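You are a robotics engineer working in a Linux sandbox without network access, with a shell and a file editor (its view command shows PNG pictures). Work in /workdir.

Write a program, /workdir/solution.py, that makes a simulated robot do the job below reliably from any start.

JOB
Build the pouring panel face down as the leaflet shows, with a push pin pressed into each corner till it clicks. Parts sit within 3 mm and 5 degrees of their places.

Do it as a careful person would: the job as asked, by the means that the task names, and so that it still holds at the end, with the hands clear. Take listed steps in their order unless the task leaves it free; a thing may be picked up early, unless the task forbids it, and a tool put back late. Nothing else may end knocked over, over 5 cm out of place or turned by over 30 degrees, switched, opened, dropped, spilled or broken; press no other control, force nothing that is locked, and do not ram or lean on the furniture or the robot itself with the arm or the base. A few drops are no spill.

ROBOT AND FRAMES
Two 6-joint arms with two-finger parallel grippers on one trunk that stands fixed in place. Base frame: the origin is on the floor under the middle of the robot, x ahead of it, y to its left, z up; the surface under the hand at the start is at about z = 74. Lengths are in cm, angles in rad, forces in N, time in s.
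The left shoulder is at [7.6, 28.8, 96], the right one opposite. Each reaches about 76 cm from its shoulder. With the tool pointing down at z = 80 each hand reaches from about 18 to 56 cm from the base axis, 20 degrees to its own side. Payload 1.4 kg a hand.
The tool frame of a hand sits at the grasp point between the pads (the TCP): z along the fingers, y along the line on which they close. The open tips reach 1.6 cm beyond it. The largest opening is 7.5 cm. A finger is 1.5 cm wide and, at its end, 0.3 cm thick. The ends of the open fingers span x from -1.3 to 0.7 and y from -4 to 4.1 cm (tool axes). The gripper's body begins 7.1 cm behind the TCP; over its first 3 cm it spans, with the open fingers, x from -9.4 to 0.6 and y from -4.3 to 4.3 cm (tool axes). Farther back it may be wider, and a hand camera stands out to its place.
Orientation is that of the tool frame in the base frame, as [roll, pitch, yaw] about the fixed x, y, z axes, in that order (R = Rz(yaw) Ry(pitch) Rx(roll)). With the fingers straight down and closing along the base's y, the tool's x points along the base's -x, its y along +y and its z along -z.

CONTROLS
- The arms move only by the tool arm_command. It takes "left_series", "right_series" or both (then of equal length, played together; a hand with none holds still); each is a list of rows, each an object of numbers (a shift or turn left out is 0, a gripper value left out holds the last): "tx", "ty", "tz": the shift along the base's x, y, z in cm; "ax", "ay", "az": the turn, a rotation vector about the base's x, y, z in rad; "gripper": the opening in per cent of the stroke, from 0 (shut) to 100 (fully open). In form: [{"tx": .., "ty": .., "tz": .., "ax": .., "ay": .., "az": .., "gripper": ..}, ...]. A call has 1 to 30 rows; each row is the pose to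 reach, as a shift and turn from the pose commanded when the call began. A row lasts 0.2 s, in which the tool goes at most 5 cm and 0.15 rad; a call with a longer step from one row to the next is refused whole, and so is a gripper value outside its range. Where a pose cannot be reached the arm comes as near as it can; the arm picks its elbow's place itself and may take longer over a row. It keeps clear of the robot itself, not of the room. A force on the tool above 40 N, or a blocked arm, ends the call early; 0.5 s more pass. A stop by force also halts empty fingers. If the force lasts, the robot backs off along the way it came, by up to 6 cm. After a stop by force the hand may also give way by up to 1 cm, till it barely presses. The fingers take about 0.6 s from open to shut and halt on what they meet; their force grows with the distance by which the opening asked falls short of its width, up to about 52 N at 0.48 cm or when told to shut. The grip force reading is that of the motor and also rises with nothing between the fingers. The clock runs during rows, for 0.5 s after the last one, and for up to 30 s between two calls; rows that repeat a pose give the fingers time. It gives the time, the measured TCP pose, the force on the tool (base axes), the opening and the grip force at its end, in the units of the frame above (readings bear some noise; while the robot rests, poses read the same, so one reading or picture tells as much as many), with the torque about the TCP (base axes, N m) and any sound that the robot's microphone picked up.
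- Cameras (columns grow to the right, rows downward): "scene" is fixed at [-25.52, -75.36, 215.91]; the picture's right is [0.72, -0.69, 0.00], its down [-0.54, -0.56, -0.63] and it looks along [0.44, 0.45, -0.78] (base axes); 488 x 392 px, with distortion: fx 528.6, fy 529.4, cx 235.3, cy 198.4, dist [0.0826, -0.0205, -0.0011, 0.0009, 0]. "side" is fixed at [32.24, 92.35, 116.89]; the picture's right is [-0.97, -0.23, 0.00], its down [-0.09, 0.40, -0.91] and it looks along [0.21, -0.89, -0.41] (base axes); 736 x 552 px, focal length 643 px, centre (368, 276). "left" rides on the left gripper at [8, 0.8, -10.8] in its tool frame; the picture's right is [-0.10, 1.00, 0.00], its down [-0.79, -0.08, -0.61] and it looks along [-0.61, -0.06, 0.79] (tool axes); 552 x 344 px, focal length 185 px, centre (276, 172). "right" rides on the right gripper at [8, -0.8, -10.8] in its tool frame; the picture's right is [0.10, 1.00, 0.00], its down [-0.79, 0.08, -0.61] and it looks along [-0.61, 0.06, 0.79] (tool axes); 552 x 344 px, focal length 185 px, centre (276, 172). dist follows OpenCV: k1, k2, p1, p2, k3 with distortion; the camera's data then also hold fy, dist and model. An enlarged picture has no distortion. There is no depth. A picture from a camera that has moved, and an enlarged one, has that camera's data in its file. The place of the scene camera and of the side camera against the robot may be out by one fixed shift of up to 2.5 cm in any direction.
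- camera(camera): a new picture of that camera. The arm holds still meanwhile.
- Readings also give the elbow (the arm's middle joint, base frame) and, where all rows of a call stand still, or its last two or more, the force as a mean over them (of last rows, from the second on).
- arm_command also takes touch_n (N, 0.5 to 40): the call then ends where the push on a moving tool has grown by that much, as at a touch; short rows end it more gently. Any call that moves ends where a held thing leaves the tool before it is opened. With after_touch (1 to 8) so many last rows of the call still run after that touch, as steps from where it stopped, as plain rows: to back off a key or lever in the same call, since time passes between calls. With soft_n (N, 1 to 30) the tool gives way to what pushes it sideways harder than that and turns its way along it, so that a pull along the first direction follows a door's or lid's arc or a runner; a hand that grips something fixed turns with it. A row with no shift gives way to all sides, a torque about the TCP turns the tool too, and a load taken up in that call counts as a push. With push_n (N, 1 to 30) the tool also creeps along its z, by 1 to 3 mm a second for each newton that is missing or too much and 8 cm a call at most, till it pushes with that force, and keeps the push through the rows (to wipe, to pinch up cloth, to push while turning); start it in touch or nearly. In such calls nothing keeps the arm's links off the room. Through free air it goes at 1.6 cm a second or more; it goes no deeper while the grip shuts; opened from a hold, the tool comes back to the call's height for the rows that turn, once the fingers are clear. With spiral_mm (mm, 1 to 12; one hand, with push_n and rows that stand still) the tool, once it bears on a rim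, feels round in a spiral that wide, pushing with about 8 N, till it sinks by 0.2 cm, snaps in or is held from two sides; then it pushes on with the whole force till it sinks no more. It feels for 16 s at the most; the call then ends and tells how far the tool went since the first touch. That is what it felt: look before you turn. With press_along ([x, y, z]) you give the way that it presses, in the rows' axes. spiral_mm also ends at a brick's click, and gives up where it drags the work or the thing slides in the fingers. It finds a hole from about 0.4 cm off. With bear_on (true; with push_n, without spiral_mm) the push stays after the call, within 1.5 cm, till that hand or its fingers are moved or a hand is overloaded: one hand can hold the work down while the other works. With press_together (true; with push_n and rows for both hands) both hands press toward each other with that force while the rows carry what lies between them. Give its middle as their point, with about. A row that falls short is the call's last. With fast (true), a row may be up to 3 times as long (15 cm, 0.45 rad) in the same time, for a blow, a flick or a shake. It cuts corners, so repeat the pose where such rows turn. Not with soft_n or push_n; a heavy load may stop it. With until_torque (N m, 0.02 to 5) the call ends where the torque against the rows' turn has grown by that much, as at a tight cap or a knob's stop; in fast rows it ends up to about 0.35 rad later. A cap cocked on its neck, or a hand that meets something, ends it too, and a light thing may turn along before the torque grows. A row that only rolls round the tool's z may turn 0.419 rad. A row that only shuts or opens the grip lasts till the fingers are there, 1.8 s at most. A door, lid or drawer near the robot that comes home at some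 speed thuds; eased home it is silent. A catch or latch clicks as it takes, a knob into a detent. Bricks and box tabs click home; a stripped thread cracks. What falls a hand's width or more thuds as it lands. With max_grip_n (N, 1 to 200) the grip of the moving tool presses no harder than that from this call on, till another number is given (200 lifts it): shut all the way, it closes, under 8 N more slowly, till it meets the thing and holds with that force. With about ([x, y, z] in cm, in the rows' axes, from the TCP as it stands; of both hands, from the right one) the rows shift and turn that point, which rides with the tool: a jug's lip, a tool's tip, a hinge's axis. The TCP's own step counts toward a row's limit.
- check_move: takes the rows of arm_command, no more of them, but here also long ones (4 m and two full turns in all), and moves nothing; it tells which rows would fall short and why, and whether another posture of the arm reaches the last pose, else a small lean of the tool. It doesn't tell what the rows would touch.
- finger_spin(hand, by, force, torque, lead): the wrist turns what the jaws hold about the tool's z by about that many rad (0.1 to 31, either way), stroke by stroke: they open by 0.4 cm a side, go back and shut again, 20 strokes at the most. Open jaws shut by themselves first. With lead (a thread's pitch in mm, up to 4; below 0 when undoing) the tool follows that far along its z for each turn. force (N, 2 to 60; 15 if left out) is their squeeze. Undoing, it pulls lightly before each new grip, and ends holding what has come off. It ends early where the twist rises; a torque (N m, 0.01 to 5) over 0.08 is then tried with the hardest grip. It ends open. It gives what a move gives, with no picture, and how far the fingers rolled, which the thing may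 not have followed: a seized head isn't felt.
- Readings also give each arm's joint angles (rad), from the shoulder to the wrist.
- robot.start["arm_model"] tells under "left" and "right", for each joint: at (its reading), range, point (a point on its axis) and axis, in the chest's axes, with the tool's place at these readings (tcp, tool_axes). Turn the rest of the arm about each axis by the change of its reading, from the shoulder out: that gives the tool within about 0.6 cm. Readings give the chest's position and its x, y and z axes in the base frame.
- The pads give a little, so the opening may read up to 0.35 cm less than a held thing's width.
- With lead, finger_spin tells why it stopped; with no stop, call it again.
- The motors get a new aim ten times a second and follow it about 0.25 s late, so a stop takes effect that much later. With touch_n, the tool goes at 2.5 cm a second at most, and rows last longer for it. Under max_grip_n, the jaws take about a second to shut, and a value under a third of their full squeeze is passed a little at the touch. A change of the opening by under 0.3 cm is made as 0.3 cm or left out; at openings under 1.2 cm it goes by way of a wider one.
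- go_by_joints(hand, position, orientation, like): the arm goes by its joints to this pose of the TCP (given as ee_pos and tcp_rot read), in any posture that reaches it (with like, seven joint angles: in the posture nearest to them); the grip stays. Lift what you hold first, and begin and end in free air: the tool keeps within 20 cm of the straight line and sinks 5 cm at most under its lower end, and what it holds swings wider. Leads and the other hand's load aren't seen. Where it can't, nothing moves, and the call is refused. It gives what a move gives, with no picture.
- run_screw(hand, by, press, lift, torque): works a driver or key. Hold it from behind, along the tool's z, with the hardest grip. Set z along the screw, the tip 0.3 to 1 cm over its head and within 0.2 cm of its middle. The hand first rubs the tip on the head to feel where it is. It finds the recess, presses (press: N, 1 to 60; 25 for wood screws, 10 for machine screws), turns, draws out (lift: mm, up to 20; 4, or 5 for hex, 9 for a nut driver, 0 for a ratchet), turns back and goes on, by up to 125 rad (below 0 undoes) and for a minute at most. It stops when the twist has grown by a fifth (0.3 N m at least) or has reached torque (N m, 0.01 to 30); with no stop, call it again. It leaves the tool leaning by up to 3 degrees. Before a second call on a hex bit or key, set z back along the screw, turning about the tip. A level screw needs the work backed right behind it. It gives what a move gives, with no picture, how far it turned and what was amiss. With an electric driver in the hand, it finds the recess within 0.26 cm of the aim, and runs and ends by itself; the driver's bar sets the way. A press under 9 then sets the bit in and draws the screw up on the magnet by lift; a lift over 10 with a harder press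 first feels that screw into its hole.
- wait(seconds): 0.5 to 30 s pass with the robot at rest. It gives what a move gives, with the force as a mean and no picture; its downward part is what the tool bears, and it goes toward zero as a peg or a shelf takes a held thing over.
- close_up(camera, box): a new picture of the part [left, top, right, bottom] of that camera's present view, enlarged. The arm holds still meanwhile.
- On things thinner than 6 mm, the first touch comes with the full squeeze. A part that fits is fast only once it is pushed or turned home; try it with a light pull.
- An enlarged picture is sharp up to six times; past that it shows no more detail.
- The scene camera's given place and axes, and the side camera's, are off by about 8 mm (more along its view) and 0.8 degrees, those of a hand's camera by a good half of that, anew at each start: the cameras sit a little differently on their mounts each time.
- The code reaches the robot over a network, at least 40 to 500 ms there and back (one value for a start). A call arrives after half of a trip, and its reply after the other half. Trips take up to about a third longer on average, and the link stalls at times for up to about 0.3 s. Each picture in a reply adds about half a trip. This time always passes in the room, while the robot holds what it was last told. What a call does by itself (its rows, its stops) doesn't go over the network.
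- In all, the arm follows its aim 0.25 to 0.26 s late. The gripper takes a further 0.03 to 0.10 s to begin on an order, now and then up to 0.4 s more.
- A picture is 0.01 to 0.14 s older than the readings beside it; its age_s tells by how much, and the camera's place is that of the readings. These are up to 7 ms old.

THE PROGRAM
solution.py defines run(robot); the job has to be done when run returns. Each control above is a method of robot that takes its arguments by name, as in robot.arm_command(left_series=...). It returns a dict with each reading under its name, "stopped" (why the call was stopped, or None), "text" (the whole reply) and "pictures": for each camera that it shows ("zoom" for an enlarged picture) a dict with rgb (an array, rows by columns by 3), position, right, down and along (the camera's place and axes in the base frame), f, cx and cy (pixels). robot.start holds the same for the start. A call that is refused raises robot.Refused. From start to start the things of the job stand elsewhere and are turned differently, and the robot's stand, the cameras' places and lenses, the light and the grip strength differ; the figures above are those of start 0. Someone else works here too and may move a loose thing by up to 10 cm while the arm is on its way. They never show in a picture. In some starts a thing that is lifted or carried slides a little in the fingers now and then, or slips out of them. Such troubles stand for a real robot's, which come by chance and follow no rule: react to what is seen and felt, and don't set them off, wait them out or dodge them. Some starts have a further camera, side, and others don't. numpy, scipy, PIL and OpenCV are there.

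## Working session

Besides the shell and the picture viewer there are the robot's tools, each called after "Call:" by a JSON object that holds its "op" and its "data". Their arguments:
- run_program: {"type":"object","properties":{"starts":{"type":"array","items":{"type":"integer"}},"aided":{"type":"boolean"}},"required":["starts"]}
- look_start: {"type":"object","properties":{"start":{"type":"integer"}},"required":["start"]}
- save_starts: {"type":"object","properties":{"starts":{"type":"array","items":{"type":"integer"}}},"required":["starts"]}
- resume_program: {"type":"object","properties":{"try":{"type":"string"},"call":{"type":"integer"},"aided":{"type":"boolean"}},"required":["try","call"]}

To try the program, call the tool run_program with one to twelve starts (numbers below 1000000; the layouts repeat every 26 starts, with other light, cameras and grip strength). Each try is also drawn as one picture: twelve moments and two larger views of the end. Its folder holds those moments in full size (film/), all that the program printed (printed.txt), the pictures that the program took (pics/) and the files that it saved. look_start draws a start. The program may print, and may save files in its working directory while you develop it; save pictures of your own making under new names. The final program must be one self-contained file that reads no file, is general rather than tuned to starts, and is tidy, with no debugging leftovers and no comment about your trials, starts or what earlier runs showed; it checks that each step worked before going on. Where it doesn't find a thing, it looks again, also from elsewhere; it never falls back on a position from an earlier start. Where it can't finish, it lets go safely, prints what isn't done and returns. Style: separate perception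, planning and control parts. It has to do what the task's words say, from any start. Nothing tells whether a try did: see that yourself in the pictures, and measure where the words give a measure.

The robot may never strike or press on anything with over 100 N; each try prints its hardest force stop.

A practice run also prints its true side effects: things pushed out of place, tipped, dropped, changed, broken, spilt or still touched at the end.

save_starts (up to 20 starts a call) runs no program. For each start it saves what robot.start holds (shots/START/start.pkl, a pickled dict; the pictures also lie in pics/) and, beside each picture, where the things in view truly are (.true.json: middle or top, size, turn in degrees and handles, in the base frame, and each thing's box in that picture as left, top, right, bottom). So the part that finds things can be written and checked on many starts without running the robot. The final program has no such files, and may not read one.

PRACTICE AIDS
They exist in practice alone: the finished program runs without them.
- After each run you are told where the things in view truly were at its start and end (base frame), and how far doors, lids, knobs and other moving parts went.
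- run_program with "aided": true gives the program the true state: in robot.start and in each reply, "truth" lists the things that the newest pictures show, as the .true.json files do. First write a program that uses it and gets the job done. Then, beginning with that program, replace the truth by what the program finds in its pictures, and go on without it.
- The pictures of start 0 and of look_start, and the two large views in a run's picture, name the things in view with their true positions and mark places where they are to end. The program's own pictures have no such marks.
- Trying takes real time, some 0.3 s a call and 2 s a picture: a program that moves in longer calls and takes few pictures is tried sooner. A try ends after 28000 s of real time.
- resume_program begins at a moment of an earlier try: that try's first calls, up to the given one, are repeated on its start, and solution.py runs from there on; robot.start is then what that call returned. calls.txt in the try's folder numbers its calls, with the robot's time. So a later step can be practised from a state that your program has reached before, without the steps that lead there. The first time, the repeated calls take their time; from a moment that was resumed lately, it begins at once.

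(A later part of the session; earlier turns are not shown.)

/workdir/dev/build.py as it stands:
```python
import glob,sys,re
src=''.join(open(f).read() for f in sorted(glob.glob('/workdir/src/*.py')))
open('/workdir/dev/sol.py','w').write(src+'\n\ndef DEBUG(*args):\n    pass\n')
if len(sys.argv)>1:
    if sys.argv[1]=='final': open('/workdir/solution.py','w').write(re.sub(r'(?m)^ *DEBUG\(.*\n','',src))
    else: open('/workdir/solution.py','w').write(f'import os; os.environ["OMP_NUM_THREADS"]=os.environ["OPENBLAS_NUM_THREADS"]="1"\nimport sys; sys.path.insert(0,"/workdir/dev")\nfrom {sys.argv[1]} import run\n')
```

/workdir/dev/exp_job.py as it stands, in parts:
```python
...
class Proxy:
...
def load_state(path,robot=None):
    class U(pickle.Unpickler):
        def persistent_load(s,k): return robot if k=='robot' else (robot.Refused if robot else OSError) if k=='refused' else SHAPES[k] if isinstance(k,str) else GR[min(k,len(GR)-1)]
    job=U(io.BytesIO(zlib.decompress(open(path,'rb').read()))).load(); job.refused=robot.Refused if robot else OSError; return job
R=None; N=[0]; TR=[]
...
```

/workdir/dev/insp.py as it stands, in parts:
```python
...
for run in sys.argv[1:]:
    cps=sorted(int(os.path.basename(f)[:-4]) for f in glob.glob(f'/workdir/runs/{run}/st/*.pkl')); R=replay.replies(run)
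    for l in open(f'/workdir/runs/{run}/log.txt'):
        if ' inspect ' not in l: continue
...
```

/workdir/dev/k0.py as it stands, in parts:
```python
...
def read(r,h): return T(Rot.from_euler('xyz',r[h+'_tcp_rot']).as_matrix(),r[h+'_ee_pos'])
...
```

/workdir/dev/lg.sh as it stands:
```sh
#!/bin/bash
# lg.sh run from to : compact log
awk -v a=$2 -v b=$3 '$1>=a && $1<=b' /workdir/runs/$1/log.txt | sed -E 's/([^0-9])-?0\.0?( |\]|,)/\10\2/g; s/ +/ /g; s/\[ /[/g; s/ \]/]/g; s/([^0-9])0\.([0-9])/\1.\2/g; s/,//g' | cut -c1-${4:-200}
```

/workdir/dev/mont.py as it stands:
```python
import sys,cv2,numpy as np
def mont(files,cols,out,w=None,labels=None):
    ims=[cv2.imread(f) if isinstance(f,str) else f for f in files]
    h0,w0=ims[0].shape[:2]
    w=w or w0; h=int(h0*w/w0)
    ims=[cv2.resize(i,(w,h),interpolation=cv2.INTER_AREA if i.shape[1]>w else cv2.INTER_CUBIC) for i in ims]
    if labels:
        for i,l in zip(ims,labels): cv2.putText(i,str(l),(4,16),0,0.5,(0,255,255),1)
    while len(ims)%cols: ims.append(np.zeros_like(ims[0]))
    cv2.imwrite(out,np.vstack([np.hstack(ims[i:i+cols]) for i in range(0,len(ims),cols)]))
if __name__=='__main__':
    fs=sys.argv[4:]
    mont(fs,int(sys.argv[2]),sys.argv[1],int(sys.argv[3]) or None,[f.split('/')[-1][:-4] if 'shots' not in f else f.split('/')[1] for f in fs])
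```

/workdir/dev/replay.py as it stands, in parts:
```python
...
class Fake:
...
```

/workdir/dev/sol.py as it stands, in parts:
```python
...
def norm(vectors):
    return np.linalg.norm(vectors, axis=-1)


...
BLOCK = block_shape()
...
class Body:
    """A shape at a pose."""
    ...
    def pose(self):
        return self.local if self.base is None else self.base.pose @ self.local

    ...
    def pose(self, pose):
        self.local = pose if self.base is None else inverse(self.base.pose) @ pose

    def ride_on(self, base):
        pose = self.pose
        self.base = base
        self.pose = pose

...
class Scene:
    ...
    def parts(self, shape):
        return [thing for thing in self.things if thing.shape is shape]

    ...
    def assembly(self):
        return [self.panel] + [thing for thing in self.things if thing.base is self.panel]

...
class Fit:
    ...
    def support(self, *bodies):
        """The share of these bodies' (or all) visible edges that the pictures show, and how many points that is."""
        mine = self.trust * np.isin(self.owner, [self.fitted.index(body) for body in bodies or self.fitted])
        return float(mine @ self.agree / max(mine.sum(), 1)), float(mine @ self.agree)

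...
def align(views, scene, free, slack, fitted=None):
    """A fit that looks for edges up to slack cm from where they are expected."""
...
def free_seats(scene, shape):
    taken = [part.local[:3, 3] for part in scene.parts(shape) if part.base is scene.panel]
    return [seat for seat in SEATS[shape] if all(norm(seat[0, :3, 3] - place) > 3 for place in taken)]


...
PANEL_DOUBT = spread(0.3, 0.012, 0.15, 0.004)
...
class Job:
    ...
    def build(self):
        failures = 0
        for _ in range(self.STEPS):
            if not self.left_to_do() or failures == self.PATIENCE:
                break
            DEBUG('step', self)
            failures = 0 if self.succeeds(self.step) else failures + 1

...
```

```bash
cd /workdir; cat > tmp/aud.py <<'E'
import glob,sys,numpy as np,collections
rows=[]
for f in sorted(glob.glob('runs/04[3-9]_*/audit.txt')):
    for l in open(f):
        a=l.split(); rows.append((f.split('/')[1],int(a[0]),a[1],int(a[2]),float(a[3]),float(a[4]),float(a[5])))
for nm in ('lon','sho','cor','pus'):
    r=[x for x in rows if x[2]==nm]
    print(nm,len(r))
    for lo,hi in ((0,10),(10,20),(20,40),(40,80),(80,160),(160,9999)):
        s=np.array([x[4] for x in r if lo<=x[5]<hi])
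        if len(s): print('  count',lo,hi,len(s),np.quantile(s,[0,0.01,0.05,0.25,0.5]).round(2))
    print('  worst',sorted([x for x in r if x[5]>=20],key=lambda x:x[4])[:10])
E
python3 tmp/aud.py; cat src/c_fit.py
```

```text
lon 1465
  count 0 10 383 [0. 0. 0. 0. 0.]
  count 10 20 36 [0.21 0.3  0.63 0.78 0.88]
  count 20 40 91 [0.32 0.4  0.62 0.8  0.89]
  count 40 80 323 [0.4  0.51 0.66 0.81 0.86]
  count 80 160 377 [0.29 0.39 0.6  0.79 0.88]
  count 160 9999 255 [0.41 0.5  0.55 0.74 0.84]
  worst [('043_start91', 691, 'lon', 2, 0.29, 147.0, 21.0), ('043_start79', 719, 'lon', 2, 0.32, 28.0, 27.0), ('043_start94', 744, 'lon', 2, 0.32, 82.0, 27.0), ('043_start79', 536, 'lon', 2, 0.35, 148.0, 21.0), ('043_start91', 954, 'lon', 2, 0.38, 145.0, 27.0), ('043_start94', 718, 'lon', 2, 0.39, 155.0, 28.0), ('043_start79', 501, 'lon', 2, 0.4, 153.0, 22.0), ('043_start82', 798, 'lon', 1, 0.4, 73.0, 18.0), ('043_start86', 686, 'lon', 1, 0.41, 25.0, 11.0), ('043_start91', 920, 'lon', 2, 0.41, 175.0, 28.0)]
sho 1250
  count 0 10 399 [0. 0. 0. 0. 0.]
  count 10 20 24 [0.37 0.41 0.54 0.78 0.84]
  count 20 40 72 [0.28 0.46 0.65 0.78 0.88]
  count 40 80 359 [0.46 0.63 0.7  0.83 0.89]
  count 80 160 275 [0.49 0.57 0.66 0.8  0.86]
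  count 160 9999 121 [0.4  0.49 0.55 0.73 0.84]
  worst [('043_start79', 571, 'sho', 1, 0.28, 31.0, 15.0), ('043_start91', 1182, 'sho', 2, 0.4, 181.0, 18.0), ('043_start87', 584, 'sho', 2, 0.46, 66.0, 29.0), ('043_start99', 753, 'sho', 2, 0.49, 153.0, 20.0), ('043_start99', 756, 'sho', 2, 0.49, 180.0, 26.0), ('043_start96', 787, 'sho', 2, 0.5, 169.0, 17.0), ('043_start99', 785, 'sho', 2, 0.51, 164.0, 25.0), ('043_start86', 894, 'sho', 2, 0.53, 330.0, 27.0), ('043_start94', 710, 'sho', 1, 0.53, 77.0, 37.0), ('043_start85', 584, 'sho', 1, 0.54, 21.0, 10.0)]
cor 1629
  count 0 10 804 [0. 0. 0. 0. 0.]
  count 10 20 24 [0.28 0.33 0.5  0.64 0.7 ]
  count 20 40 84 [0.48 0.5  0.52 0.65 0.74]
  count 40 80 178 [0.33 0.51 0.62 0.74 0.79]
  count 80 160 243 [0.46 0.55 0.64 0.75 0.81]
  count 160 9999 296 [0.57 0.63 0.73 0.82 0.86]
  worst [('043_start94', 616, 'cor', 2, 0.33, 42.0, 24.0), ('043_start99', 733, 'cor', 2, 0.46, 104.0, 36.0), ('043_start85', 926, 'cor', 2, 0.48, 24.0, 35.0), ('043_start94', 744, 'cor', 2, 0.48, 43.0, 40.0), ('043_start94', 698, 'cor', 2, 0.5, 21.0, 21.0), ('043_start78', 988, 'cor', 1, 0.52, 59.0, 39.0), ('043_start87', 1026, 'cor', 1, 0.52, 21.0, 36.0), ('043_start91', 774, 'cor', 1, 0.52, 21.0, 27.0), ('043_start94', 456, 'cor', 2, 0.52, 111.0, 23.0), ('043_start99', 830, 'cor', 2, 0.52, 21.0, 28.0)]
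pus 541
  count 0 10 217 [0. 0. 0. 0. 0.]
  count 10 20 25 [0.17 0.17 0.2  0.48 0.59]
  count 20 40 47 [0.4  0.42 0.44 0.56 0.64]
  count 40 80 100 [0.31 0.32 0.41 0.52 0.6 ]
  count 80 160 20 [0.48 0.49 0.51 0.57 0.67]
  count 160 9999 132 [0.55 0.56 0.62 0.73 0.79]
  worst [('043_start85', 918, 'pus', 1, 0.31, 47.0, 35.0), ('043_start82', 1062, 'pus', 2, 0.32, 54.0, 28.0), ('043_start85', 649, 'pus', 2, 0.32, 40.0, 32.0), ('043_start87', 924, 'pus', 2, 0.32, 40.0, 31.0), ('043_start85', 907, 'pus', 1, 0.39, 46.0, 35.0), ('043_start82', 931, 'pus', 2, 0.4, 38.0, 31.0), ('043_start85', 675, 'pus', 2, 0.41, 41.0, 32.0), ('043_start82', 1034, 'pus', 2, 0.43, 54.0, 28.0), ('043_start94', 798, 'pus', 1, 0.43, 51.0, 29.0), ('043_start85', 926, 'pus', 2, 0.44, 21.0, 24.0)]

# =============================================================== perception

def soft(value, low, high):
    return np.clip((value - low) / (high - low), 0, 1)


def colour_kinds(rgb, gain):
    """How well each colour suits each material, from 0 to 1; gain is what the picture was multiplied by."""
    r, g, b = rgb[..., 0], rgb[..., 1], rgb[..., 2]
    total = r + g + b + 20
    burnt = soft((rgb / gain)[..., :2].min(-1), 200, 235)
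    green = soft((g - r) / total, 0.015, 0.06) * soft((g - b) / total, -0.02, 0.01) * (1 - burnt)
    blue = soft((b - r) / total, 0.08, 0.18) * soft((b - g) / total, 0.02, 0.08)
    warm = soft((r - b) / total, 0.05, 0.13) * (1 - green)
    glare = np.maximum(soft(np.minimum(r, g), 200, 240), burnt)
    grey = (1 - np.maximum(np.maximum(green, blue), warm)) * (1 - glare)
    wood = np.maximum(warm, glare)
    dark = 1 - soft(total, 70, 140)
    kinds = np.ones(rgb.shape[:-1] + (10,), np.float32)
    kinds[..., TABLE] = 0.25 + 0.75 * np.maximum(grey, dark)
    kinds[..., MAT] = 0.05 + 0.95 * np.maximum(green, 0.6 * dark)
    kinds[..., WOOD] = kinds[..., DOWEL] = kinds[..., CHERRY] = 0.03 + 0.97 * wood
    kinds[..., BLUE] = 0.03 + 0.97 * np.maximum(blue, 0.3 * glare + 0.45 * soft(total, 80, 50))
    return kinds


class Camera:
    """Where a picture was taken from; riders are (shape, pose in the camera's frame)."""

    def __init__(self, pose, riders=()):
        self.pose = pose
        self.riders = list(riders)

    def bodies(self):
        return [Body(shape, self.pose @ pose) for shape, pose in self.riders]


def picture_pose(picture):
    rot = Rotation.from_matrix(np.c_[picture['right'], picture['down'], picture['along']]).as_matrix()
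    return make_pose(rot, picture['position'])


class View:
    """One picture without distortion; several may share a camera."""

    def __init__(self, picture, camera, gain=1.0):
        self.camera = camera
        self.focal = picture['f']
        self.centre = np.array([picture['cx'], picture['cy']]) - 0.5
        self.image = cv2.GaussianBlur(np.float32(picture['rgb']), (0, 0), 0.7)
        self.gain = np.float32(gain)
        self.size = np.array(self.image.shape[1::-1])

    def shrunk(self, times):
        rgb = cv2.resize(self.image, None, fx=1 / times, fy=1 / times, interpolation=cv2.INTER_AREA)
        cx, cy = (self.centre + 0.5) / times
        return View(dict(rgb=rgb, f=self.focal / times, cx=cx, cy=cy), self.camera, self.gain)

    def project(self, points):
        local = carry(inverse(self.camera.pose), points)
        depth = local[..., 2]
        return local[..., :2] / np.maximum(depth, 0.1)[..., None] * self.focal + self.centre, depth

    def rays(self, pixels):
        flat = (np.asarray(pixels, float) - self.centre) / self.focal
        return np.concatenate([flat, np.ones(flat.shape[:-1] + (1,))], -1) @ self.camera.pose[:3, :3].T

    def on_level(self, pixels, height):
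        rays, eye = self.rays(pixels), self.camera.pose[:3, 3]
        return eye + rays * ((height - eye[2]) / np.minimum(rays[..., 2], -1e-3))[..., None]

    def inside(self, pixels, margin=0):
        return np.all((pixels >= margin) & (pixels <= self.size - 1 - margin), axis=-1)

    def colours(self, pixels):
        """The colours at pixels, an array of rows by columns by 2, with the camera's cast taken out."""
        rgb = cv2.remap(self.image, np.float32(pixels), None, cv2.INTER_LINEAR, borderMode=cv2.BORDER_REPLICATE)
        return rgb * self.gain

    def cover(self, bodies, margin=0):
        """The part of the picture that the bodies take up, with a margin in pixels."""
        mask = np.zeros(self.size[::-1], np.uint8)
        for body in bodies:
            for corners in body.shape.corners:
                local = carry(inverse(self.camera.pose) @ body.pose, corners)
                front, behind = local[local[:, 2] >= 1, None], local[None, local[:, 2] < 1]
                cuts = front + (behind - front) * (front[..., 2:] - 1) / (front[..., 2:] - behind[..., 2:])
                local = np.vstack([front[:, 0], cuts.reshape(-1, 3)])
                if len(local):
                    pixels = local[:, :2] / local[:, 2:] * self.focal + self.centre
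                    cv2.fillConvexPoly(mask, cv2.convexHull(np.int32(np.clip(pixels, -3e4, 3e4).round())), 1)
        return cv2.dilate(mask, np.ones((2 * margin + 1,) * 2))


class Matches:
    """The visible edge points of some bodies in one view, with the picture's edges near each."""

    CHOICES = 4

    def __init__(self, view, fitted, scene, reach, step=5.0):
        self.view = view
        eye = view.camera.pose[:3, 3]
        points, tangents, holes, owner = [], [], [], []
        for index, body in enumerate(fitted):
            local_eye = carry(inverse(body.pose), eye)
            p, t, h = body.shape.edge_points(local_eye, step * max(norm(local_eye), 8) / view.focal)
            points.append(carry(body.pose, p))
            tangents.append(t @ body.pose[:3, :3].T)
            holes.append(h)
            owner.append(np.full(len(p), index))
        points, tangents, holes, owner = map(np.concatenate, (points, tangents, holes, owner))
        pixels, depth = view.project(points)
        along = view.project(points + 0.01 * tangents)[0] - pixels
        keep = np.flatnonzero((depth > 2) & view.inside(pixels, 4) & (norm(along) > 0.002 * view.focal / depth))
        scene = list(scene) + view.camera.bodies()
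        keep = keep[cast_all(scene, eye, points[keep] - eye, shrink=0.02)[0] > 0.998]
        along = unit(along[keep])
        across = np.c_[-along[:, 1], along[:, 0]]
        offset = np.maximum(1.2, 0.04 * view.focal / depth[keep])[:, None] * across
        (far0, side0, face0), (far1, side1, face1) = (
            cast_all(scene, eye, view.rays(pixels[keep] + sign * offset)) for sign in (-1, 1))
        seam = (side0 == side1) & (((face0 * face1).sum(1) > 0.95) | (side0 == BLUE)) & ~holes[keep]
        apart = np.abs(np.minimum(far0, 500) - np.minimum(far1, 500)) > 0.6
        good = (side0 != HAND) & (side1 != HAND) & (apart | ~seam)
        self.sides = np.c_[side0, side1][good]
        keep = keep[good]
        self.points, self.pixels, self.owner, self.holes = points[keep], pixels[keep], owner[keep], holes[keep]
        self.sides[self.holes] = HOLE
        self.across = across[good]
        self.trust = np.where(seam[good], 0.3, 1.0)
        local = carry(inverse(view.camera.pose), self.points)
        slope = np.c_[self.across, -(self.across * local[:, :2]).sum(1) / local[:, 2]]
        self.gradient = view.focal / local[:, 2:] * slope @ view.camera.pose[:3, :3].T
        self.offsets = self.weights = np.zeros((0, self.CHOICES))
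        if len(keep):
            self.search(int(np.ceil(reach)) + 3, along[good])

    def search(self, reach, along):
        steps = np.arange(-reach, reach + 1)
        line = self.pixels[:, None] + steps[:, None] * self.across[:, None]
        strips = [self.view.colours(line + k * along[:, None]) for k in (-1.5, 0, 1.5)]
        rgb = sum(strips) / 3
        slope = np.zeros_like(rgb)
        slope[:, 1:-1] = (rgb[:, 2:] - rgb[:, :-2]) / 2
        steep, change = norm(slope), norm(slope / np.sqrt(rgb + 8)) / 2
        skew = norm(np.sqrt(strips[2] + 8) - np.sqrt(strips[0] + 8)) / 3
        kinds = colour_kinds(rgb, self.view.gain)
        rows = np.arange(len(rgb))
        suits = np.zeros_like(change)
        suits[:, 2:-2] = kinds[rows, :-4, self.sides[:, 0]] * kinds[rows, 4:, self.sides[:, 1]]
        before, after = np.roll(steep, 1, 1), np.roll(steep, -1, 1)
        peak = (steep > before) & (steep >= after) & self.view.inside(line, 1)
        weight = peak * suits * change ** 2 / (change ** 2 + 0.25 ** 2) * soft(change - skew, 0, 0.6 * change + 1e-6)
        weight *= soft(change, 0.05, 0.12)
        fine = steps + 0.5 * (before - after) / np.minimum(before - 2 * steep + after, -1e-6)
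        best = np.argsort(-weight, axis=1)[:, :self.CHOICES]
        self.offsets = np.clip(np.take_along_axis(fine, best, 1), -reach, reach)
        self.weights = np.take_along_axis(weight, best, 1)

    def pull(self, pose, mask=True):
        """How the edge points move across their edges, in pixels, with a step of pose."""
        rows = np.c_[self.gradient, np.cross(self.points - pose[:3, 3], self.gradient)]
        return rows * np.broadcast_to(mask, len(rows))[:, None]


def spread(shift, turn, lift=None, tilt=None):
    """A pose's covariance: sideways shift, turn about z, and shift along z and tilt where they differ."""
    lift, tilt = shift if lift is None else lift, turn if tilt is None else tilt
    return np.diag(np.square([shift, shift, lift, tilt, tilt, turn]))


def lying(shift, turn):
    return spread(shift, turn, 0.003, 0.0003)


def spread_in(frame, shifts, turns, pose):
    """The covariance of a pose that may shift along and turn about the axes of another frame."""
    axes = frame[:3, :3]
    slope = np.block([[axes, np.cross(axes.T, pose[:3, 3] - frame[:3, 3]).T], [0 * axes, axes]]) * np.r_[shifts, turns]
    return slope @ slope.T


class Fit:
    """Moves cameras and bodies till the bodies' edges lie on those in the pictures.

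    free maps each camera or body that may move to the covariance of its present pose.
    """

    PIXEL_NOISE = 1.0
    CLUTTER = 0.12

    def __init__(self, views, fitted, scene, free, reach, guesses=0):
        self.views, self.fitted, self.scene = views, list(fitted), scene
        self.things = list(free)
        self.prior = np.zeros((6 * len(free),) * 2)
        for k, thing in enumerate(self.things):
            self.prior[6 * k:6 * k + 6, 6 * k:6 * k + 6] = np.linalg.inv(free[thing])
        self.moved = np.zeros(len(self.prior))
        while True:
            last = reach <= 3
            self.measure(reach, 5.0 if reach < 8 else 8.0)
            step = self.solve(reach, guesses)
            for k, thing in enumerate(self.things):
                thing.pose = nudged(thing.pose, step[6 * k:6 * k + 6])
            self.moved += step
            if last:
                break
            reach, guesses = max(3, reach / 2.5), 0
        miss = self.offsets - (self.rows @ step)[:, None]
        self.agree = (soft(self.weights, 0.05, 0.4) * np.exp(-0.5 * (miss / 0.9) ** 2)).max(1, initial=0)
        self.covariance = np.linalg.inv(self.information)

    def measure(self, reach, step):
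        self.matches = [Matches(view, self.fitted, self.scene, reach, step) for view in self.views]
        blocks = []
        for match in self.matches:
            row = []
            for thing in self.things:
                if isinstance(thing, Camera):
                    row.append(-match.pull(thing.pose, thing is match.view.camera))
                else:
                    moves = np.array([thing in (body, body.base) for body in self.fitted])
                    row.append(match.pull(thing.pose, moves[match.owner]))
            blocks.append(np.hstack(row))
        self.rows = np.vstack(blocks)
        for name in ('offsets', 'weights', 'trust', 'owner', 'holes'):
            setattr(self, name, np.concatenate([getattr(match, name) for match in self.matches]))

    def likeness(self, step, blur):
        miss = self.offsets - (self.rows @ step)[:, None]
        return self.weights * np.exp(-0.5 * (miss / blur) ** 2)

    def merit(self, step, blur):
        total = self.moved + step
        return self.trust @ np.log(self.CLUTTER + self.likeness(step, blur).sum(1)) - total @ self.prior @ total

    def descend(self, step, blur):
        while True:
            blur = max(blur, 0.6)
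            for _ in range(2):
                like = self.likeness(step, blur)
                like *= (self.trust / (self.CLUTTER + like.sum(1)))[:, None] / max(blur, self.PIXEL_NOISE) ** 2
                self.information = self.prior + self.rows.T @ (self.rows * like.sum(1)[:, None])
                step = np.linalg.solve(self.information,
                                       self.rows.T @ (like * self.offsets).sum(1) - self.prior @ self.moved)
            if blur <= 0.6:
                return step
            blur /= 1.35

    def solve(self, reach, guesses):
        still = np.zeros(len(self.prior))
        found = [self.descend(still, blur) for blur in (reach / 2, reach / 6)]
        if guesses and len(self.rows):
            draws = np.random.default_rng(0).multivariate_normal(still, np.linalg.inv(self.prior), guesses)
            found += self.descend_from(draws, reach / 6, 6)
            found += self.descend_from(self.slides(self.best_of(found), reach), max(reach / 20, 1), 3)
        return self.best_of(found)

    def descend_from(self, steps, blur, count):
        return [self.descend(step, blur) for step in sorted(steps, key=lambda step: -self.merit(step, blur))[:count]]

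    def best_of(self, steps):
        return self.descend(max(steps, key=lambda step: self.merit(step, 0.9)), 0.6)

    def slides(self, step, reach):
        """Steps either way from step, along the direction that the edges matched so far leave most open."""
        way = eigh(self.rows.T @ self.rows, self.information)[1][:, -1]
        return step + np.outer(np.linspace(-reach, reach, 41), way / max(np.abs(self.rows @ way).max(), 1e-6))

    def support(self, *bodies):
        """The share of these bodies' (or all) visible edges that the pictures show, and how many points that is."""
        mine = self.trust * np.isin(self.owner, [self.fitted.index(body) for body in bodies or self.fitted])
        return float(mine @ self.agree / max(mine.sum(), 1)), float(mine @ self.agree)

    def doubt(self, thing):
        k = 6 * self.things.index(thing)
        return self.covariance[k:k + 6, k:k + 6]


def align(views, scene, free, slack, fitted=None):
    """A fit that looks for edges up to slack cm from where they are expected."""
    bodies = fitted or list(free)
    reaches = [max(slack * view.focal / max(norm(view.camera.pose[:3, 3] - body.middle), 12) for body in bodies)
               for view in views]
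    if max(reaches) > 50:
        small = [view.shrunk(reach / 30) if reach > 30 else view for view, reach in zip(views, reaches)]
        Fit(small, bodies, scene, free, 30, guesses=80)
        return Fit(views, bodies, scene, free, 7.5)
    return Fit(views, bodies, scene, free, max(*reaches, 6), guesses=80)
```

```bash
cd /workdir; cat dev/replay.py; cat dev/ed.py; ls runs/043_start78 runs/043_start78/st | head -70; grep -n "def free_seats" -A22 src/f_plan.py
```

```text
"""replay.py run checkpoint last_call : re-runs the job offline on recorded replies (output in runs/replay)"""
import sys,os,shutil; sys.path.insert(0,'/workdir/dev')
import exp_job as E
from xp import *
def replies(run):
    R={}; f=open(f'/workdir/runs/{run}/replies.pkl','rb')
    while True:
        try: n,k,o=pickle.load(f); R[n]=(k,o)
        except EOFError: return R
@functools.lru_cache(None)
def files(run):
    import glob
    F=sorted((f for f in glob.glob(f'/workdir/runs/{run}/pics/*.png') if not os.path.basename(f).startswith('000')),key=lambda f:int(os.path.basename(f).split('_')[0]))
    L=[n for n,(k,o) in replies(run).items() if o['pictures']]; return dict(zip(L[::-1],F[::-1]))
def rgb(run,n,name): return cv2.imread(files(run)[n])[...,::-1].copy()
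class Fake:
    Refused=OSError
    def __init__(s,run,n,last):
        s.run,s.n,s.last,s.R=run,n,last,replies(run); p=f'/workdir/runs/{run}/start.pkl'; s.start=pickle.load(open(p,'rb')) if os.path.exists(p) else None
    def __getattr__(s,k):
        def f(**a):
            s.n+=1
            if s.n>s.last or s.n not in s.R or s.R[s.n][0]!=k: print('replay ends at',s.n,k); raise KeyboardInterrupt
            o=s.R[s.n][1]; return {**o,'pictures':{n:{**p,'rgb':rgb(s.run,s.n,n)} for n,p in o['pictures'].items()}}
        return f
def open_at(run,n,last=10**6):
    shutil.rmtree('/workdir/runs/replay',ignore_errors=True); os.makedirs('/workdir/runs/replay'); os.chdir('/workdir/runs/replay')
    E.R=E.Proxy(Fake(run,n,last)); E.R.n=n; E.MAXTR=99
    return E.load_state(f'/workdir/runs/{run}/st/{n}.pkl',E.R) if n else Job(E.R)
if __name__=='__main__':
    n=int(sys.argv[2]); job=open_at(sys.argv[1],n,int(sys.argv[3]))
    try:
        job.build()
    except KeyboardInterrupt: pass
    print(open('log.txt').read())
def sub(f,a,b):
    f='/workdir/src/'+f if '/' not in f else f; s=open(f).read(); assert s.count(a)==1,(f,s.count(a),a); open(f,'w').write(s.replace(a,b))
def between(f,a,b,new):
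    f='/workdir/src/'+f if '/' not in f else f; s=open(f).read(); assert s.count(a)==1,(f,s.count(a),a); i=s.index(a); j=len(s) if b is None else s.index(b,i); open(f,'w').write(s[:i]+new+s[j:])
runs/043_start78:
audit.txt
calls.txt
film
film.png
log.txt
pics
printed.txt
replies.pkl
solution.py
st
start.pkl
v

runs/043_start78/st:
0.pkl
100.pkl
1045.pkl
1062.pkl
1072.pkl
1090.pkl
1111.pkl
1145.pkl
116.pkl
1162.pkl
1172.pkl
1189.pkl
1211.pkl
1245.pkl
1268.pkl
1278.pkl
1294.pkl
1316.pkl
169.pkl
204.pkl
218.pkl
234.pkl
358.pkl
380.pkl
414.pkl
429.pkl
485.pkl
495.pkl
498.pkl
521.pkl
561.pkl
578.pkl
588.pkl
608.pkl
618.pkl
634.pkl
717.pkl
734.pkl
783.pkl
799.pkl
828.pkl
846.pkl
884.pkl
901.pkl
931.pkl
948.pkl
993.pkl
181:def free_seats(scene, shape):
182-    taken = [part.local[:3, 3] for part in scene.parts(shape) if part.base is scene.panel]
183-    return [seat for seat in SEATS[shape] if all(norm(seat[0, :3, 3] - place) > 3 for place in taken)]
184-
185-
186-def backed(tool, by):
187-    """The tool pose drawn up by so much, within the plane of its pads."""
188-    across = tool[..., :3, 1]
189-    return shifted(tool, by * unit(UP - across * across[..., 2:]))
190-
191-
192-def hand_fits(scene, arm, tool, opening, *ignored):
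193-    """Whether the open hand is clear there and on its way down; the tips may come down to a surface."""
194-    skin = hand_shape(opening, arm.side).skin
195-    tips = skin[:, 2] > -1.25
196-    return all(scene.clearance(carry(backed(tool, up), skin[~tips]), *ignored) > 0.55
197-               and scene.clearance(carry(backed(tool, up + 0.55), skin[tips]), *ignored) > 0.25
198-               for up in (0, 1.5, 3.5))
199-
200-
201-def leeway(part):
202-    """Poses a little off a part's own, for which a grasp still takes it, and what they cost."""
203-    if part.shape is PIN:
```

```bash
cd /workdir; cat src/g_control.py; cat src/a_base.py
```

```text
# ================================================================== control

class Hand:
    """Moves one arm and its fingers, and takes pictures with its camera."""

    ROW_KEYS = ('tx', 'ty', 'tz', 'ax', 'ay', 'az')
    TIPS = np.array([(0.1, -1, FINGER_TIP), (0.1, 1, FINGER_TIP)])
    TOUCH = 3.2         # an upward force that the joints' friction does not account for
    LAG_LIMIT = 11.3    # with its aim farther off than this, the arm counts as blocked

    def __init__(self, robot, name):
        self.robot, self.name = robot, name
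        self.arm = Arm(name, robot.start)
        self.q = self.aim = self.goal = self.arm.solve(read_pose(robot.start, name))
        self.play = 0.0
        self.gain = 1.0
        self.load = self.gripped = None     # the part in the fingers, and its pose there when it last moved
        self.grasp = None                   # how that part was meant to be taken
        self.heard = ''
        self.stopped = False
        self.note(robot.start)
        picture = robot.start['pictures'][name]
        self.lens = dict(picture, rgb=np.zeros_like(picture['rgb']))

    def listen(self, reply):
        self.heard += str(reply.get('heard') or '')
        return reply

    def note(self, reply):
        q = self.arm.solve(read_pose(reply, self.name), least_bend=0.0)
        self.play = float(np.clip(self.play + (q[0] - self.q[0]) / self.arm.errors[PLAY], -1, 1))
        self.q, self.reply = q, self.listen(reply)
        self.gap = reply[self.name + '_finger_gap']
        self.pose = self.arm.tool(q, self.play)

    def send(self, aims, gap=None, **options):
        """Plays one row for each set of joint angles."""
        for begin in range(0, len(aims), 30):
            chunk = np.array(aims[begin:begin + 30])
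            steps = step_between(self.arm.frames(self.aim)[-1], self.arm.frames(chunk)[-1])
            rows = [dict(zip(self.ROW_KEYS, map(float, step))) for step in steps]
            if gap is not None:
                rows[0]['gripper'] = float(np.clip(100 * gap / FULL_GAP, 0, 100))
            self.note(self.robot.arm_command(**{self.name + '_series': rows}, **options))
            self.aim = chunk[-1]
            if self.reply['stopped'] or 'out of reach' in self.reply['text']:
                self.aim, self.goal, self.stopped = self.q, self.q, True
                raise Trouble(f'the {self.name} arm was stopped: {self.reply["stopped"] or "out of reach"}')

    def follow(self, path, pace=1.0, rest=2, keep_trim=False, **options):
        """Runs along joint angles, easing in and out. The trim is what the aim needs beyond the goal."""
        trim = (self.aim - self.goal) * keep_trim
        corners = np.vstack([self.aim, np.array(path) + trim])
        fine = np.vstack([np.linspace(a, b, 12, endpoint=False) for a, b in zip(corners, corners[1:])] + [corners[-1]])
        poses = self.arm.frames(fine)[-1]
        steps = step_between(poses[:-1], poses[1:])
        effort = np.max([norm(steps[:, :3]) / 4, norm(steps[:, 3:]) / 0.12, np.abs(np.diff(fine, axis=0)).max(1) / 0.12], 0)
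        done = np.r_[0, np.cumsum(effort / pace + 1e-9)]
        count = int(done[-1]) + 1 + 2 * (done[-1] > 1.5)
        speed = np.minimum(np.minimum(np.arange(count), np.arange(count)[::-1]) + 1, 3)
        times = np.r_[np.cumsum(speed) / speed.sum(), np.ones(rest)] * done[-1]
        self.goal = np.array(path[-1])
        self.send(np.array([np.interp(times, done, joint) for joint in fine.T]).T, **options)

    def travel(self, path, **options):
        """Follows a path through free air, and makes sure that it has got there."""
        for _ in range(3):
            self.follow(path, **options)
            if np.abs(self.q - self.goal).max() < 0.035:
                return
            self.aim, path = self.q, path[-1:]
        raise Trouble(f'the {self.name} arm does not get where it should')

    def slide(self, pose, pace=0.4, keep_trim=True, **options):
        """Takes the tool straight to a pose."""
        start = self.arm.tool(self.goal)
        step = step_between(start, pose)
        count = int(max(norm(step[:3]), norm(step[3:]) * 10)) + 1
        poses = np.array([nudged(start, step * (k + 1) / count) for k in range(count)])
        self.follow(self.arm.bounded(self.arm.motors_for(poses)), pace, keep_trim=keep_trim, **options)

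    def miss(self, pose, points):
        """Where points of the tool frame are, less where they would be at pose."""
        return carry(self.pose, points) - carry(pose, points)

    def edge_to(self, pose):
        """A short move that also makes up for some of what the joints' friction has held back."""
        error = self.goal - self.q
        error[0] += self.play * self.arm.errors[PLAY]
        old, self.goal = self.goal, self.arm.bounded(self.arm.motors_for(pose))
        self.send([self.aim + self.goal - old + np.clip(0.6 * error, -0.015, 0.015)] * 2)

    def settle(self, pose, points=TIPS, within=0.08, tries=12, way=-UP, depth=0.2):
        """Edges toward a pose till the points are that near their places, across the way down and in depth."""
        for _ in range(tries):
            miss = self.miss(pose, points)
            if norm(miss + miss[:, 2:] * way).max() < within and np.abs(miss[:, 2]).max() < depth:
                break
            self.edge_to(pose)

    def plunge(self, turn, pose, points):
        """Lowers points to their height at pose by one joint, while friction keeps the other joints still."""
        depth = self.miss(pose, points)[:, 2].mean()
        self.goal = self.goal + depth * turn
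        for _ in range(int(depth / 0.3) + 4):
            self.send([self.aim + 0.3 * turn])
            if self.miss(pose, points)[:, 2].mean() < 0.05:
                break

    def creep(self, pose, points=TIPS):
        """Goes down to a pose in short steps, till something holds the points up; tells how much too high they end."""
        start = self.arm.tool(self.goal)
        way = step_between(start, pose)
        count, done = int(norm(way[:3]) / 0.33) + 1, 1
        for _ in range(count + 6):
            goal = nudged(start, way * done / count)
            self.edge_to(goal)
            behind = self.miss(goal, points)[:, 2].max() > 0.5
            done += not behind
            if done > count or (behind and self.reply[self.name + '_force'][2] > self.TOUCH):
                break
        return self.miss(pose, points)[:, 2].max()

    def push_down(self, pose, point, most):
        """Presses a point of the tool down with a growing force, till it snaps; tells whether it did.

        Far from the shoulder the arm gives way too much for a plumb push, so there it also pushes a little outward.
        """
        q = self.arm.motors_for(pose)
        outward = unit((pose[:3, 3] - self.arm.root) * (1, 1, 0))
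        self.heard = ''
        for force in np.linspace(0, most, int(most / 4) + 1)[1:]:
            lags = [self.arm.lag_for(q, force * (slant * outward - UP), point) for slant in np.linspace(0, 0.35, 15)]
            lag = next((lag for lag in lags if norm(lag @ self.arm.slope(q, point)) < self.LAG_LIMIT), None)
            if lag is None:
                break
            self.follow([q + lag], pace=0.3, rest=3)
            DEBUG('log', f'   push {force:.0f} {self.miss(pose, point).round(2)} {self.reply[self.name + "_force"]} slant {0.025 * [l is lag for l in lags].index(True):.2f}')
            if 'snap' in self.heard or self.miss(pose, point)[2] < -1.8:
                break
        self.follow([q], pace=0.4)
        return 'snap' in self.heard

    def relax(self):
        """Stops pressing on whatever is touched."""
        self.follow([self.q], pace=0.3)

    def withdraw(self, by=HOVER):
        """Goes straight up with a load or shut fingers, and along the pads with open ones."""
        self.goal = self.q
        self.slide((raised if self.load or self.gap < 1 else backed)(self.pose, by), pace=0.5, keep_trim=False)

    def resync(self):
        """After a stop the robot's aim is not known exactly, so it is set anew, in free air."""
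        pose = self.arm.frames(self.q)[-1]
        self.aim = self.goal = self.q
        self.note(self.robot.go_by_joints(
            hand=self.name, position=pose[:3, 3].tolist(), like=np.insert(self.q, 2, 0).tolist(),
            orientation=Rotation.from_matrix(pose[:3, :3]).as_euler('xyz').tolist()))
        self.stopped = False

    def grip(self, gap):
        self.send([self.aim] * 4, gap=gap)

    def hold(self, part, grasp):
        self.load, self.grasp = part, grasp
        part.ride_on(self)
        self.gripped = part.local

    def plan_to_lay_down(self):
        """Notes that the part is not to be mounted as it is held."""
        self.grasp = self.grasp._replace(final=False)

    def release(self, gap):
        part, self.load = self.load, None
        part.ride_on(None)
        self.grip(gap)

    def camera(self):
        mount = self.arm.mount()
        return Camera(self.pose @ mount, [(hand_shape(round(self.gap + 0.1, 1), self.arm.side), inverse(mount))])

    def in_view(self, camera):
        return camera.bodies() + [self.load] * (self.load is not None)

    def look(self, points=None, camera=None, margin=1.0):
        """A picture; with points, enlarged to the part of the view that holds them and a margin."""
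        camera = camera or self.camera()
        if points is None:
            return View(self.listen(self.robot.camera(camera=self.name))['pictures'][self.name], camera, self.gain)
        whole = View(self.lens, camera)
        pixels, depth = whole.project(np.atleast_2d(points))
        pixels = np.clip(pixels, 0, whole.size)
        low, high = pixels.min(0), pixels.max(0)
        share = np.clip(((high - low + 2 * margin * whole.focal / max(depth.min(), 8)) / whole.size).max(), 1 / 6, 1)
        corner = np.clip((low + high - share * whole.size) / 2, 0, (1 - share) * whole.size)
        box = [int(v) for v in (*corner, *(corner + share * whole.size))]
        return View(self.listen(self.robot.close_up(camera=self.name, box=box))['pictures']['zoom'], camera, self.gain)
"""Builds the pouring panel: long bars, short bars, corner blocks, push pins.

Geometry     poses and the shapes of the parts
Perception   finds parts and fits their edges in the pictures
Kinematics   the arms, and what their readings leave out
Planning     grasps, free places and clear paths
Control      moves, grips and presses
Job          the steps of the leaflet, each checked before the next

Lengths are in cm, angles in rad, forces in N; poses are 4 x 4 matrices, or stacks of them.
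"""
import collections
import contextlib
import functools
import itertools

import cv2
import numpy as np
from scipy.linalg import eigh
from scipy.ndimage import grey_erosion
from scipy.optimize import least_squares, linprog
from scipy.spatial import ConvexHull
from scipy.spatial.transform import Rotation


class Trouble(Exception):
    """A step did not go as planned."""


# ================================================================= geometry

UP = np.array([0.0, 0.0, 1.0])
DEG = np.pi / 180


def rot_about(axis, angle):
    a, b = (axis + 1) % 3, (axis + 2) % 3
    rot = np.zeros(np.shape(angle) + (3, 3))
    rot[..., axis, axis] = 1
    rot[..., a, a] = rot[..., b, b] = np.cos(angle)
    rot[..., b, a] = np.sin(angle)
    rot[..., a, b] = -rot[..., b, a]
    return rot


rot_x, rot_y, rot_z = (functools.partial(rot_about, axis) for axis in range(3))


def rot_of(vector):
    return cv2.Rodrigues(np.array(vector, float))[0]


def vector_of(rot):
    return Rotation.from_matrix(rot.reshape(-1, 3, 3)).as_rotvec().reshape(rot.shape[:-1])


def make_pose(rot=np.eye(3), at=(0, 0, 0)):
    pose = np.zeros(np.broadcast_shapes(rot.shape[:-2], np.shape(at)[:-1]) + (4, 4))
    pose[..., :3, :3], pose[..., :3, 3], pose[..., 3, 3] = rot, at, 1
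    return pose


def flat_pose(x, y, z, yaw=0.0):
    return make_pose(rot_z(yaw), np.stack(np.broadcast_arrays(x, y, z), -1))


def inverse(pose):
    rot = pose[..., :3, :3].swapaxes(-1, -2)
    return make_pose(rot, -(rot @ pose[..., :3, 3:])[..., 0])


def carry(pose, points):
    at = pose[..., None, :3, 3] if pose.ndim > 2 and np.ndim(points) > 1 else pose[..., :3, 3]
    return np.asarray(points, float) @ pose[..., :3, :3].swapaxes(-1, -2) + at


def shifted(pose, by):
    return make_pose(pose[..., :3, :3], pose[..., :3, 3] + by)


def raised(pose, by):
    return shifted(pose, np.multiply.outer(by, UP))


def nudged(pose, step):
    """The pose shifted by step[:3] and turned about its own origin by step[3:]."""
    return make_pose(rot_of(step[3:]) @ pose[..., :3, :3], pose[..., :3, 3] + step[:3])


def swung(pose, middle, angle):
    """The pose turned about the upright through a point."""
    return make_pose(rot_z(angle), middle) @ shifted(pose, -middle)


def step_between(old, new):
    turn = vector_of(new[..., :3, :3] @ old[..., :3, :3].swapaxes(-1, -2))
    return np.concatenate([new[..., :3, 3] - old[..., :3, 3], turn], -1)


def yaw_of(pose):
    return np.arctan2(pose[..., 1, 0], pose[..., 0, 0])


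def wrap(angle):
    return (angle + np.pi) % (2 * np.pi) - np.pi


def norm(vectors):
    return np.linalg.norm(vectors, axis=-1)


def unit(vectors):
    vectors = np.asarray(vectors, float)
    return vectors / np.maximum(norm(vectors), 1e-12)[..., None]


def angle_between(a, b):
    return np.arccos(np.clip((unit(a) * unit(b)).sum(-1), -1, 1))


def turn_onto(a, b):
    """The smallest rotation that takes direction a to direction b."""
    return rot_of(unit(np.cross(a, b)) * angle_between(a, b))


def rolled(pose, toward):
    """The pose turned about its own z till its y is as near as it can be to a direction."""
    x, y, _ = toward @ pose[:3, :3]
    return pose @ make_pose(rot_z(np.arctan2(-x, y)))


def grid(*axes):
    """Every combination of the axes' values, as one flat array for each axis."""
    return [axis.ravel() for axis in np.meshgrid(*axes, indexing='ij')]
```

```bash
cd /workdir; export OMP_NUM_THREADS=1 OPENBLAS_NUM_THREADS=1; python3 dev/build.py exp_job >/dev/null; cat > tmp/ph.py <<'E'
import sys,os,glob; sys.path.insert(0,'/workdir/dev')
import replay, exp_job as E
from xp import *
run=sys.argv[1]
log=open(f'/workdir/runs/{run}/log.txt').read().splitlines()
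first=[int(l.split()[0]) for l in log if 'pick corner' in l][0]
last=[int(l.split()[0]) for l in log if 'pick push' in l][0]
cps=sorted(int(os.path.basename(f)[:-4]) for f in glob.glob(f'/workdir/runs/{run}/st/*.pkl'))
n=max(c for c in cps if c<=first)
os.makedirs(f'/tmp/rp_{run}',exist_ok=True); os.chdir(f'/tmp/rp_{run}')
E.R=E.Proxy(replay.Fake(run,n,last)); E.R.n=n; E.MAXTR=99
job=E.load_state(f'/workdir/runs/{run}/st/{n}.pkl',E.R)
def dbg(tag,*a):
    if tag=='audit':
        sc,fit=a
        for seat in free_seats(sc,BLOCK):
            ph=Body(BLOCK,sc.panel.pose@seat[0])
            if any(norm(b.middle-ph.middle)<9 for b in sc.parts(BLOCK)): continue
            ph.ride_on(sc.panel); keep=sc.panel.pose
            f=align(fit.views,sc.things+[ph],{sc.panel:PANEL_DOUBT},0.8,sc.assembly()+[ph]); sc.panel.pose=keep
            print(run,E.R.n,len(f.views),round(f.support(ph)[0],2),int(f.trust@(f.owner==f.fitted.index(ph))),flush=True)
sol.DEBUG=dbg
try: job.build()
except KeyboardInterrupt: pass
E
(for r in 78 82 86; do timeout 250 python3 tmp/ph.py 043_start$r; done > tmp/ph1.txt 2>&1 &) ; for r in 94 96 99; do timeout 180 python3 tmp/ph.py 043_start$r; done > tmp/ph2.txt 2>&1; cat tmp/ph1.txt tmp/ph2.txt | awk '$5>=20' | awk '{print $4}' | sort -n | uniq -c | tr '\n' ';'; tail -3 tmp/ph1.txt tmp/ph2.txt
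```

```text
      1 0.05;      2 0.06;      2 0.08;      1 0.09;      4 0.1;      1 0.11;      3 0.12;      3 0.13;      5 0.14;      2 0.19;      1 0.21;      1 0.23;      2 0.24;      1 0.25;      1 0.26;      1 0.28;      1 0.29;      1 499;      1 533;      1 601;      1 932;tail: option used in invalid context -- 3
```

```bash
cd /workdir; cat tmp/ph1.txt tmp/ph2.txt | sed 's/043_start//' | tr '\n' '|'
```

```text
78 737 2 0.06 88|78 737 2 0.0 0|78 737 2 0.0 0|78 741 1 0.0 0|78 741 1 0.0 0|78 741 1 0.0 0|78 750 1 0.0 0|78 750 1 0.0 0|78 750 1 0.0 0|78 759 1 0.0 0|78 759 1 0.0 0|78 759 1 0.0 0|78 761 1 0.0 0|78 761 1 0.0 0|78 761 1 0.0 0|78 763 1 0.0 0|78 763 1 0.0 0|78 763 1 0.0 0|78 767 1 0.0 0|78 767 1 0.0 0|78 767 1 0.0 0|78 776 1 0.0 0|78 776 1 0.0 0|78 776 1 0.0 0|78 778 1 0.0 0|78 778 1 0.0 0|78 778 1 0.0 0|78 783 2 0.06 88|78 783 2 0.0 0|78 783 2 0.0 0|78 802 2 0.0 0|78 802 2 0.0 0|78 805 1 0.0 0|78 805 1 0.0 0|78 812 1 0.0 0|78 812 1 0.0 0|78 823 1 0.0 0|78 823 1 0.0 0|78 828 2 0.0 0|78 828 2 0.0 0|78 849 2 0.21 79|78 852 1 0.0 0|78 861 1 0.0 0|78 879 1 0.0 0|78 884 2 0.29 67|replay ends at 932 arm_command|82 371 2 0.1 173|82 371 2 0.0 0|82 371 2 0.24 96|82 374 1 0.0 0|82 374 1 0.0 0|82 374 1 0.0 0|82 382 1 0.0 0|82 382 1 0.0 0|82 382 1 0.0 0|82 398 1 0.0 0|82 398 1 0.0 0|82 398 1 0.0 0|82 410 1 0.0 0|82 410 1 0.0 0|82 410 1 0.0 0|82 421 1 0.0 0|82 421 1 0.0 0|82 421 1 0.0 0|82 433 1 0.0 0|82 433 1 0.0 0|82 433 1 0.0 0|82 473 2 0.0 0|82 473 2 0.0 0|82 473 2 0.09 90|82 476 1 0.0 0|82 476 1 0.0 0|82 476 1 0.0 0|82 484 1 0.0 0|82 484 1 0.0 0|82 484 1 0.0 0|82 501 1 0.0 0|82 501 1 0.0 0|82 501 1 0.0 0|82 506 2 0.0 0|82 506 2 0.0 0|82 506 2 0.08 90|82 532 2 0.05 86|82 532 2 0.13 174|82 536 1 0.1 2|82 536 1 0.0 0|82 544 1 0.0 0|82 544 1 0.0 0|82 554 1 0.0 0|82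 554 1 0.0 0|82 559 2 0.0 2|82 559 2 0.19 136|82 578 2 0.14 93|82 581 1 0.0 0|82 590 1 0.0 0|82 607 1 0.0 0|82 609 1 0.0 0|82 611 1 0.0 0|82 616 1 0.0 0|82 629 1 0.0 0|82 631 1 0.0 0|82 633 1 0.0 0|82 637 1 0.0 0|82 648 1 0.0 0|82 650 1 0.0 0|82 652 1 0.0 0|82 658 1 0.0 0|82 673 1 0.0 0|82 675 1 0.0 0|82 677 1 0.0 0|82 683 1 0.0 0|82 736 2 0.14 100|82 739 1 0.0 0|82 748 1 0.0 0|82 766 1 0.0 0|82 771 2 0.11 93|replay ends at 821 arm_command|86 381 2 0.05 77|86 381 2 0.0 0|86 381 2 0.0 0|94 331 2 0.08 174|94 331 2 0.0 0|94 331 2 0.26 94|94 334 1 0.0 0|94 334 1 0.0 0|94 334 1 0.0 0|94 342 1 0.0 0|94 342 1 0.0 0|94 342 1 0.0 0|94 360 1 0.0 0|94 360 1 0.0 0|94 360 1 0.0 0|94 365 2 0.1 125|94 365 2 0.0 0|94 365 2 0.24 86|94 384 2 0.0 0|94 384 2 0.0 0|94 387 1 0.0 0|94 387 1 0.0 0|94 393 1 0.0 0|94 393 1 0.0 0|94 403 1 0.0 0|94 403 1 0.0 0|94 408 2 0.0 0|94 408 2 0.0 0|94 429 2 0.12 74|94 432 1 0.0 0|94 442 1 0.0 0|94 451 1 0.0 0|94 456 2 0.14 72|replay ends at 499 arm_command|96 393 2 0.1 174|96 393 2 0.0 4|96 393 2 0.25 101|96 398 1 0.0 0|96 398 1 0.0 0|96 398 1 0.0 0|96 405 1 0.0 0|96 405 1 0.0 0|96 405 1 0.0 0|96 424 1 0.0 0|96 424 1 0.0 0|96 424 1 0.0 0|96 429 2 0.13 120|96 429 2 0.0 0|96 429 2 0.23 82|96 449 2 0.0 0|96 449 2 0.1 78|96 454 1 0.0 0|96 454 1 0.0 0|96 460 1 0.0 0|96 460 1 0.0 0|96 476 1 0.0 0|96 476 1 0.0 0|96 489 1 0.0 0|96 489 1 0.0 0|96 491 1 0.0 0|96 491 1 0.0 0|96 496 2 0.0 0|96 496 2 0.13 70|96 521 2 0.14 51|96 525 1 0.0 0|96 531 1 0.0 0|96 550 1 0.0 0|96 555 2 0.28 56|replay ends at 601 arm_command|99 349 2 0.0 0|99 349 2 0.0 0|99 349 2 0.12 88|99 352 1 0.0 0|99 352 1 0.0 0|99 352 1 0.0 0|99 361 1 0.0 0|99 361 1 0.0 0|99 361 1 0.0 0|99 371 1 0.0 0|99 371 1 0.0 0|99 371 1 0.0 0|99 376 2 0.0 0|99 376 2 0.0 0|99 376 2 0.12 90|99 395 2 0.0 0|99 395 2 0.0 0|99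 399 1 0.0 0|99 399 1 0.0 0|99 408 1 0.0 0|99 408 1 0.0 0|99 419 1 0.0 0|99 419 1 0.0 0|99 424 2 0.0 0|99 424 2 0.0 0|99 443 2 0.14 123|99 446 1 0.06 5|99 455 1 0.0 0|99 469 1 0.0 0|99 483 1 0.0 0|99 488 2 0.19 72|replay ends at 533 arm_command|
```

```bash
cd /workdir; grep -n "TROUBLE" runs/043_start85/log.txt; dev/lg.sh 043_start85 600 720 170
```

```text
185: 675 TROUBLE a push pin does not sit right
219: 753 TROUBLE a push pin is not where it was
 602 inspect .81 all .74 off [[.01 -.05 .89]] tilt [.01 -.02]
 613 grip 1.83 [-.08 0 .87]
 614 push 4 [-.12 -.03 .58] [1.6 -.6 7.0] slant .00
 615 push 8 [-.13 .01 .49] [2.4 -.3 11.0] slant .00
 618 grip 1.81 [-.17 -.02 .49]
 619 push 4 [-.2 .02 .45] [.5 1.1 6.2] slant .00
 620 push 9 [-.23 .02 .36] [-3.1 .7 10.7] slant .00
 621 push 13 [-.26 .03 .31] [-.5 1.0 15.5] slant .00
 622 push 17 [-.3 .01 .19] [-2.0 .2 19.3] slant .00
 623 ! snap | None
 623 push 22 [-.32 .05 -.18] [-1.0 -.2 22.0] slant .00
 628 inspect .79 all .76 off [[0 -.03 .11]] tilt [.04 -.01]
 628 pick push pin right cost 3.0 from [53. 11. 75.] to [46. -1. 77.] relay False q [.8 .65 2.16 -.73 2.1 .43]
 631 confirm .88 moved [-.16 -.09 -.06 -.02 -.01 0]
 633 confirm .78 moved [-.01 .01 -.11 0 0 0]
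 644 grip 1.91 of 2.0 miss [-.01 .08 .06] z [.08 .52 -.85] y [.94 .24 .23]
 646 load .72/.70/.71 all .72 gap 1.91 slip [-.04 -.51 -.06 .07 0 -.16] 
 646 mount push pin right cost .2 from [53. 11. 79.] to [46. -1. 77.] relay False q [.7 .63 2.28 -.91 1.79 .44]
 649 load .62/.67 all .77 gap 1.91 slip [-.08 .01 .13 0 .01 .01] panel [-.21 -.23 0]
 652 load .58/.68 all .74 gap 1.91 slip [-.13 .02 .17 0 .01 0] panel [.02 .06 .05]
 662 entry [[.07 .03 1.5]] joint 1 way [-.28 -.24 -1.] aside [0 -0 0]
 668 plunged [[.14 .04 .95]]
 669 down [[.18 .05 .92]]
 670 load .62/.70 all .77 gap 1.91 slip [-.12 .03 .18 -.01 .01 .01] panel [-.12 -.06 -.03]
 670 seen [[.2 .06 .95]]
 675 inspect .50 all .72 off [[.03 .04 .75]] tilt [.13 .05]
 675 inspect .57 all .74 off [[.46 .19 .64]] tilt [.08 .04]
 675 TROUBLE a push pin does not sit right
 675 pick push pin left cost .2 from [47. -1. 79.] to [46. -1. 77.] relay False q [.9 .77 1.7 .15 2.52 .94]
 678 confirm .98 moved [-.37 -.03 .15 .02 -.07 -.46]
 678 pick push pin left cost .2 from [46. -1. 79.] to [46. -1. 77.] relay False q [.9 .77 1.7 .15 2.52 .94]
 680 confirm .98 moved [.06 .04 .01 0 0 -.15]
 680 pick push pin left cost .2 from [47. -1. 79.] to [46. -1. 77.] relay False q [.9 .77 1.7 .15 2.52 .94]
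 682 confirm .95 moved [-.04 .01 .01 0 0 -.01]
 684 confirm .79 moved [.03 -.01 -.09 0 .01 -.03]
 694 grip 1.87 of 2.0 miss [.04 .06 0] z [.81 -.29 -.51] y [.34 .94 0]
 696 load .85/.85/.85 all .85 gap 1.87 slip [-.03 -.08 .07 .02 0 -.02] 
 696 mount push pin left cost .2 from [46. -1. 84.] to [46. -1. 77.] relay False q [.9 .78 1.68 .19 2.54 .95]
 699 load .79/.79 all .83 gap 1.87 slip [-.03 0 .04 0 -.01 0] panel [.18 .14 -.01]
 702 load .78/.79 all .85 gap 1.87 slip [-.01 .01 .02 0 0 0] panel [-.02 .07 -.01]
 705 entry [[-.09 .04 1.38]] joint 1 way [-.25 .31 -1.] aside [0 -0 0]
 710 plunged [[.14 .16 .96]]
 712 down [[.15 .12 .88]]
 713 load .83/.83 all .88 gap 1.87 slip [-.03 .01 .05 0 -.02 0] panel [.05 .07 -.06]
 713 seen [[.14 .07 .92]]
 718 inspect .79 all .81 off [[.05 .05 .91]] tilt [-.01 -.02]
 718 press
 718 left q [.64 1.04 .94 .98 1.52 -.23] lean 10
```

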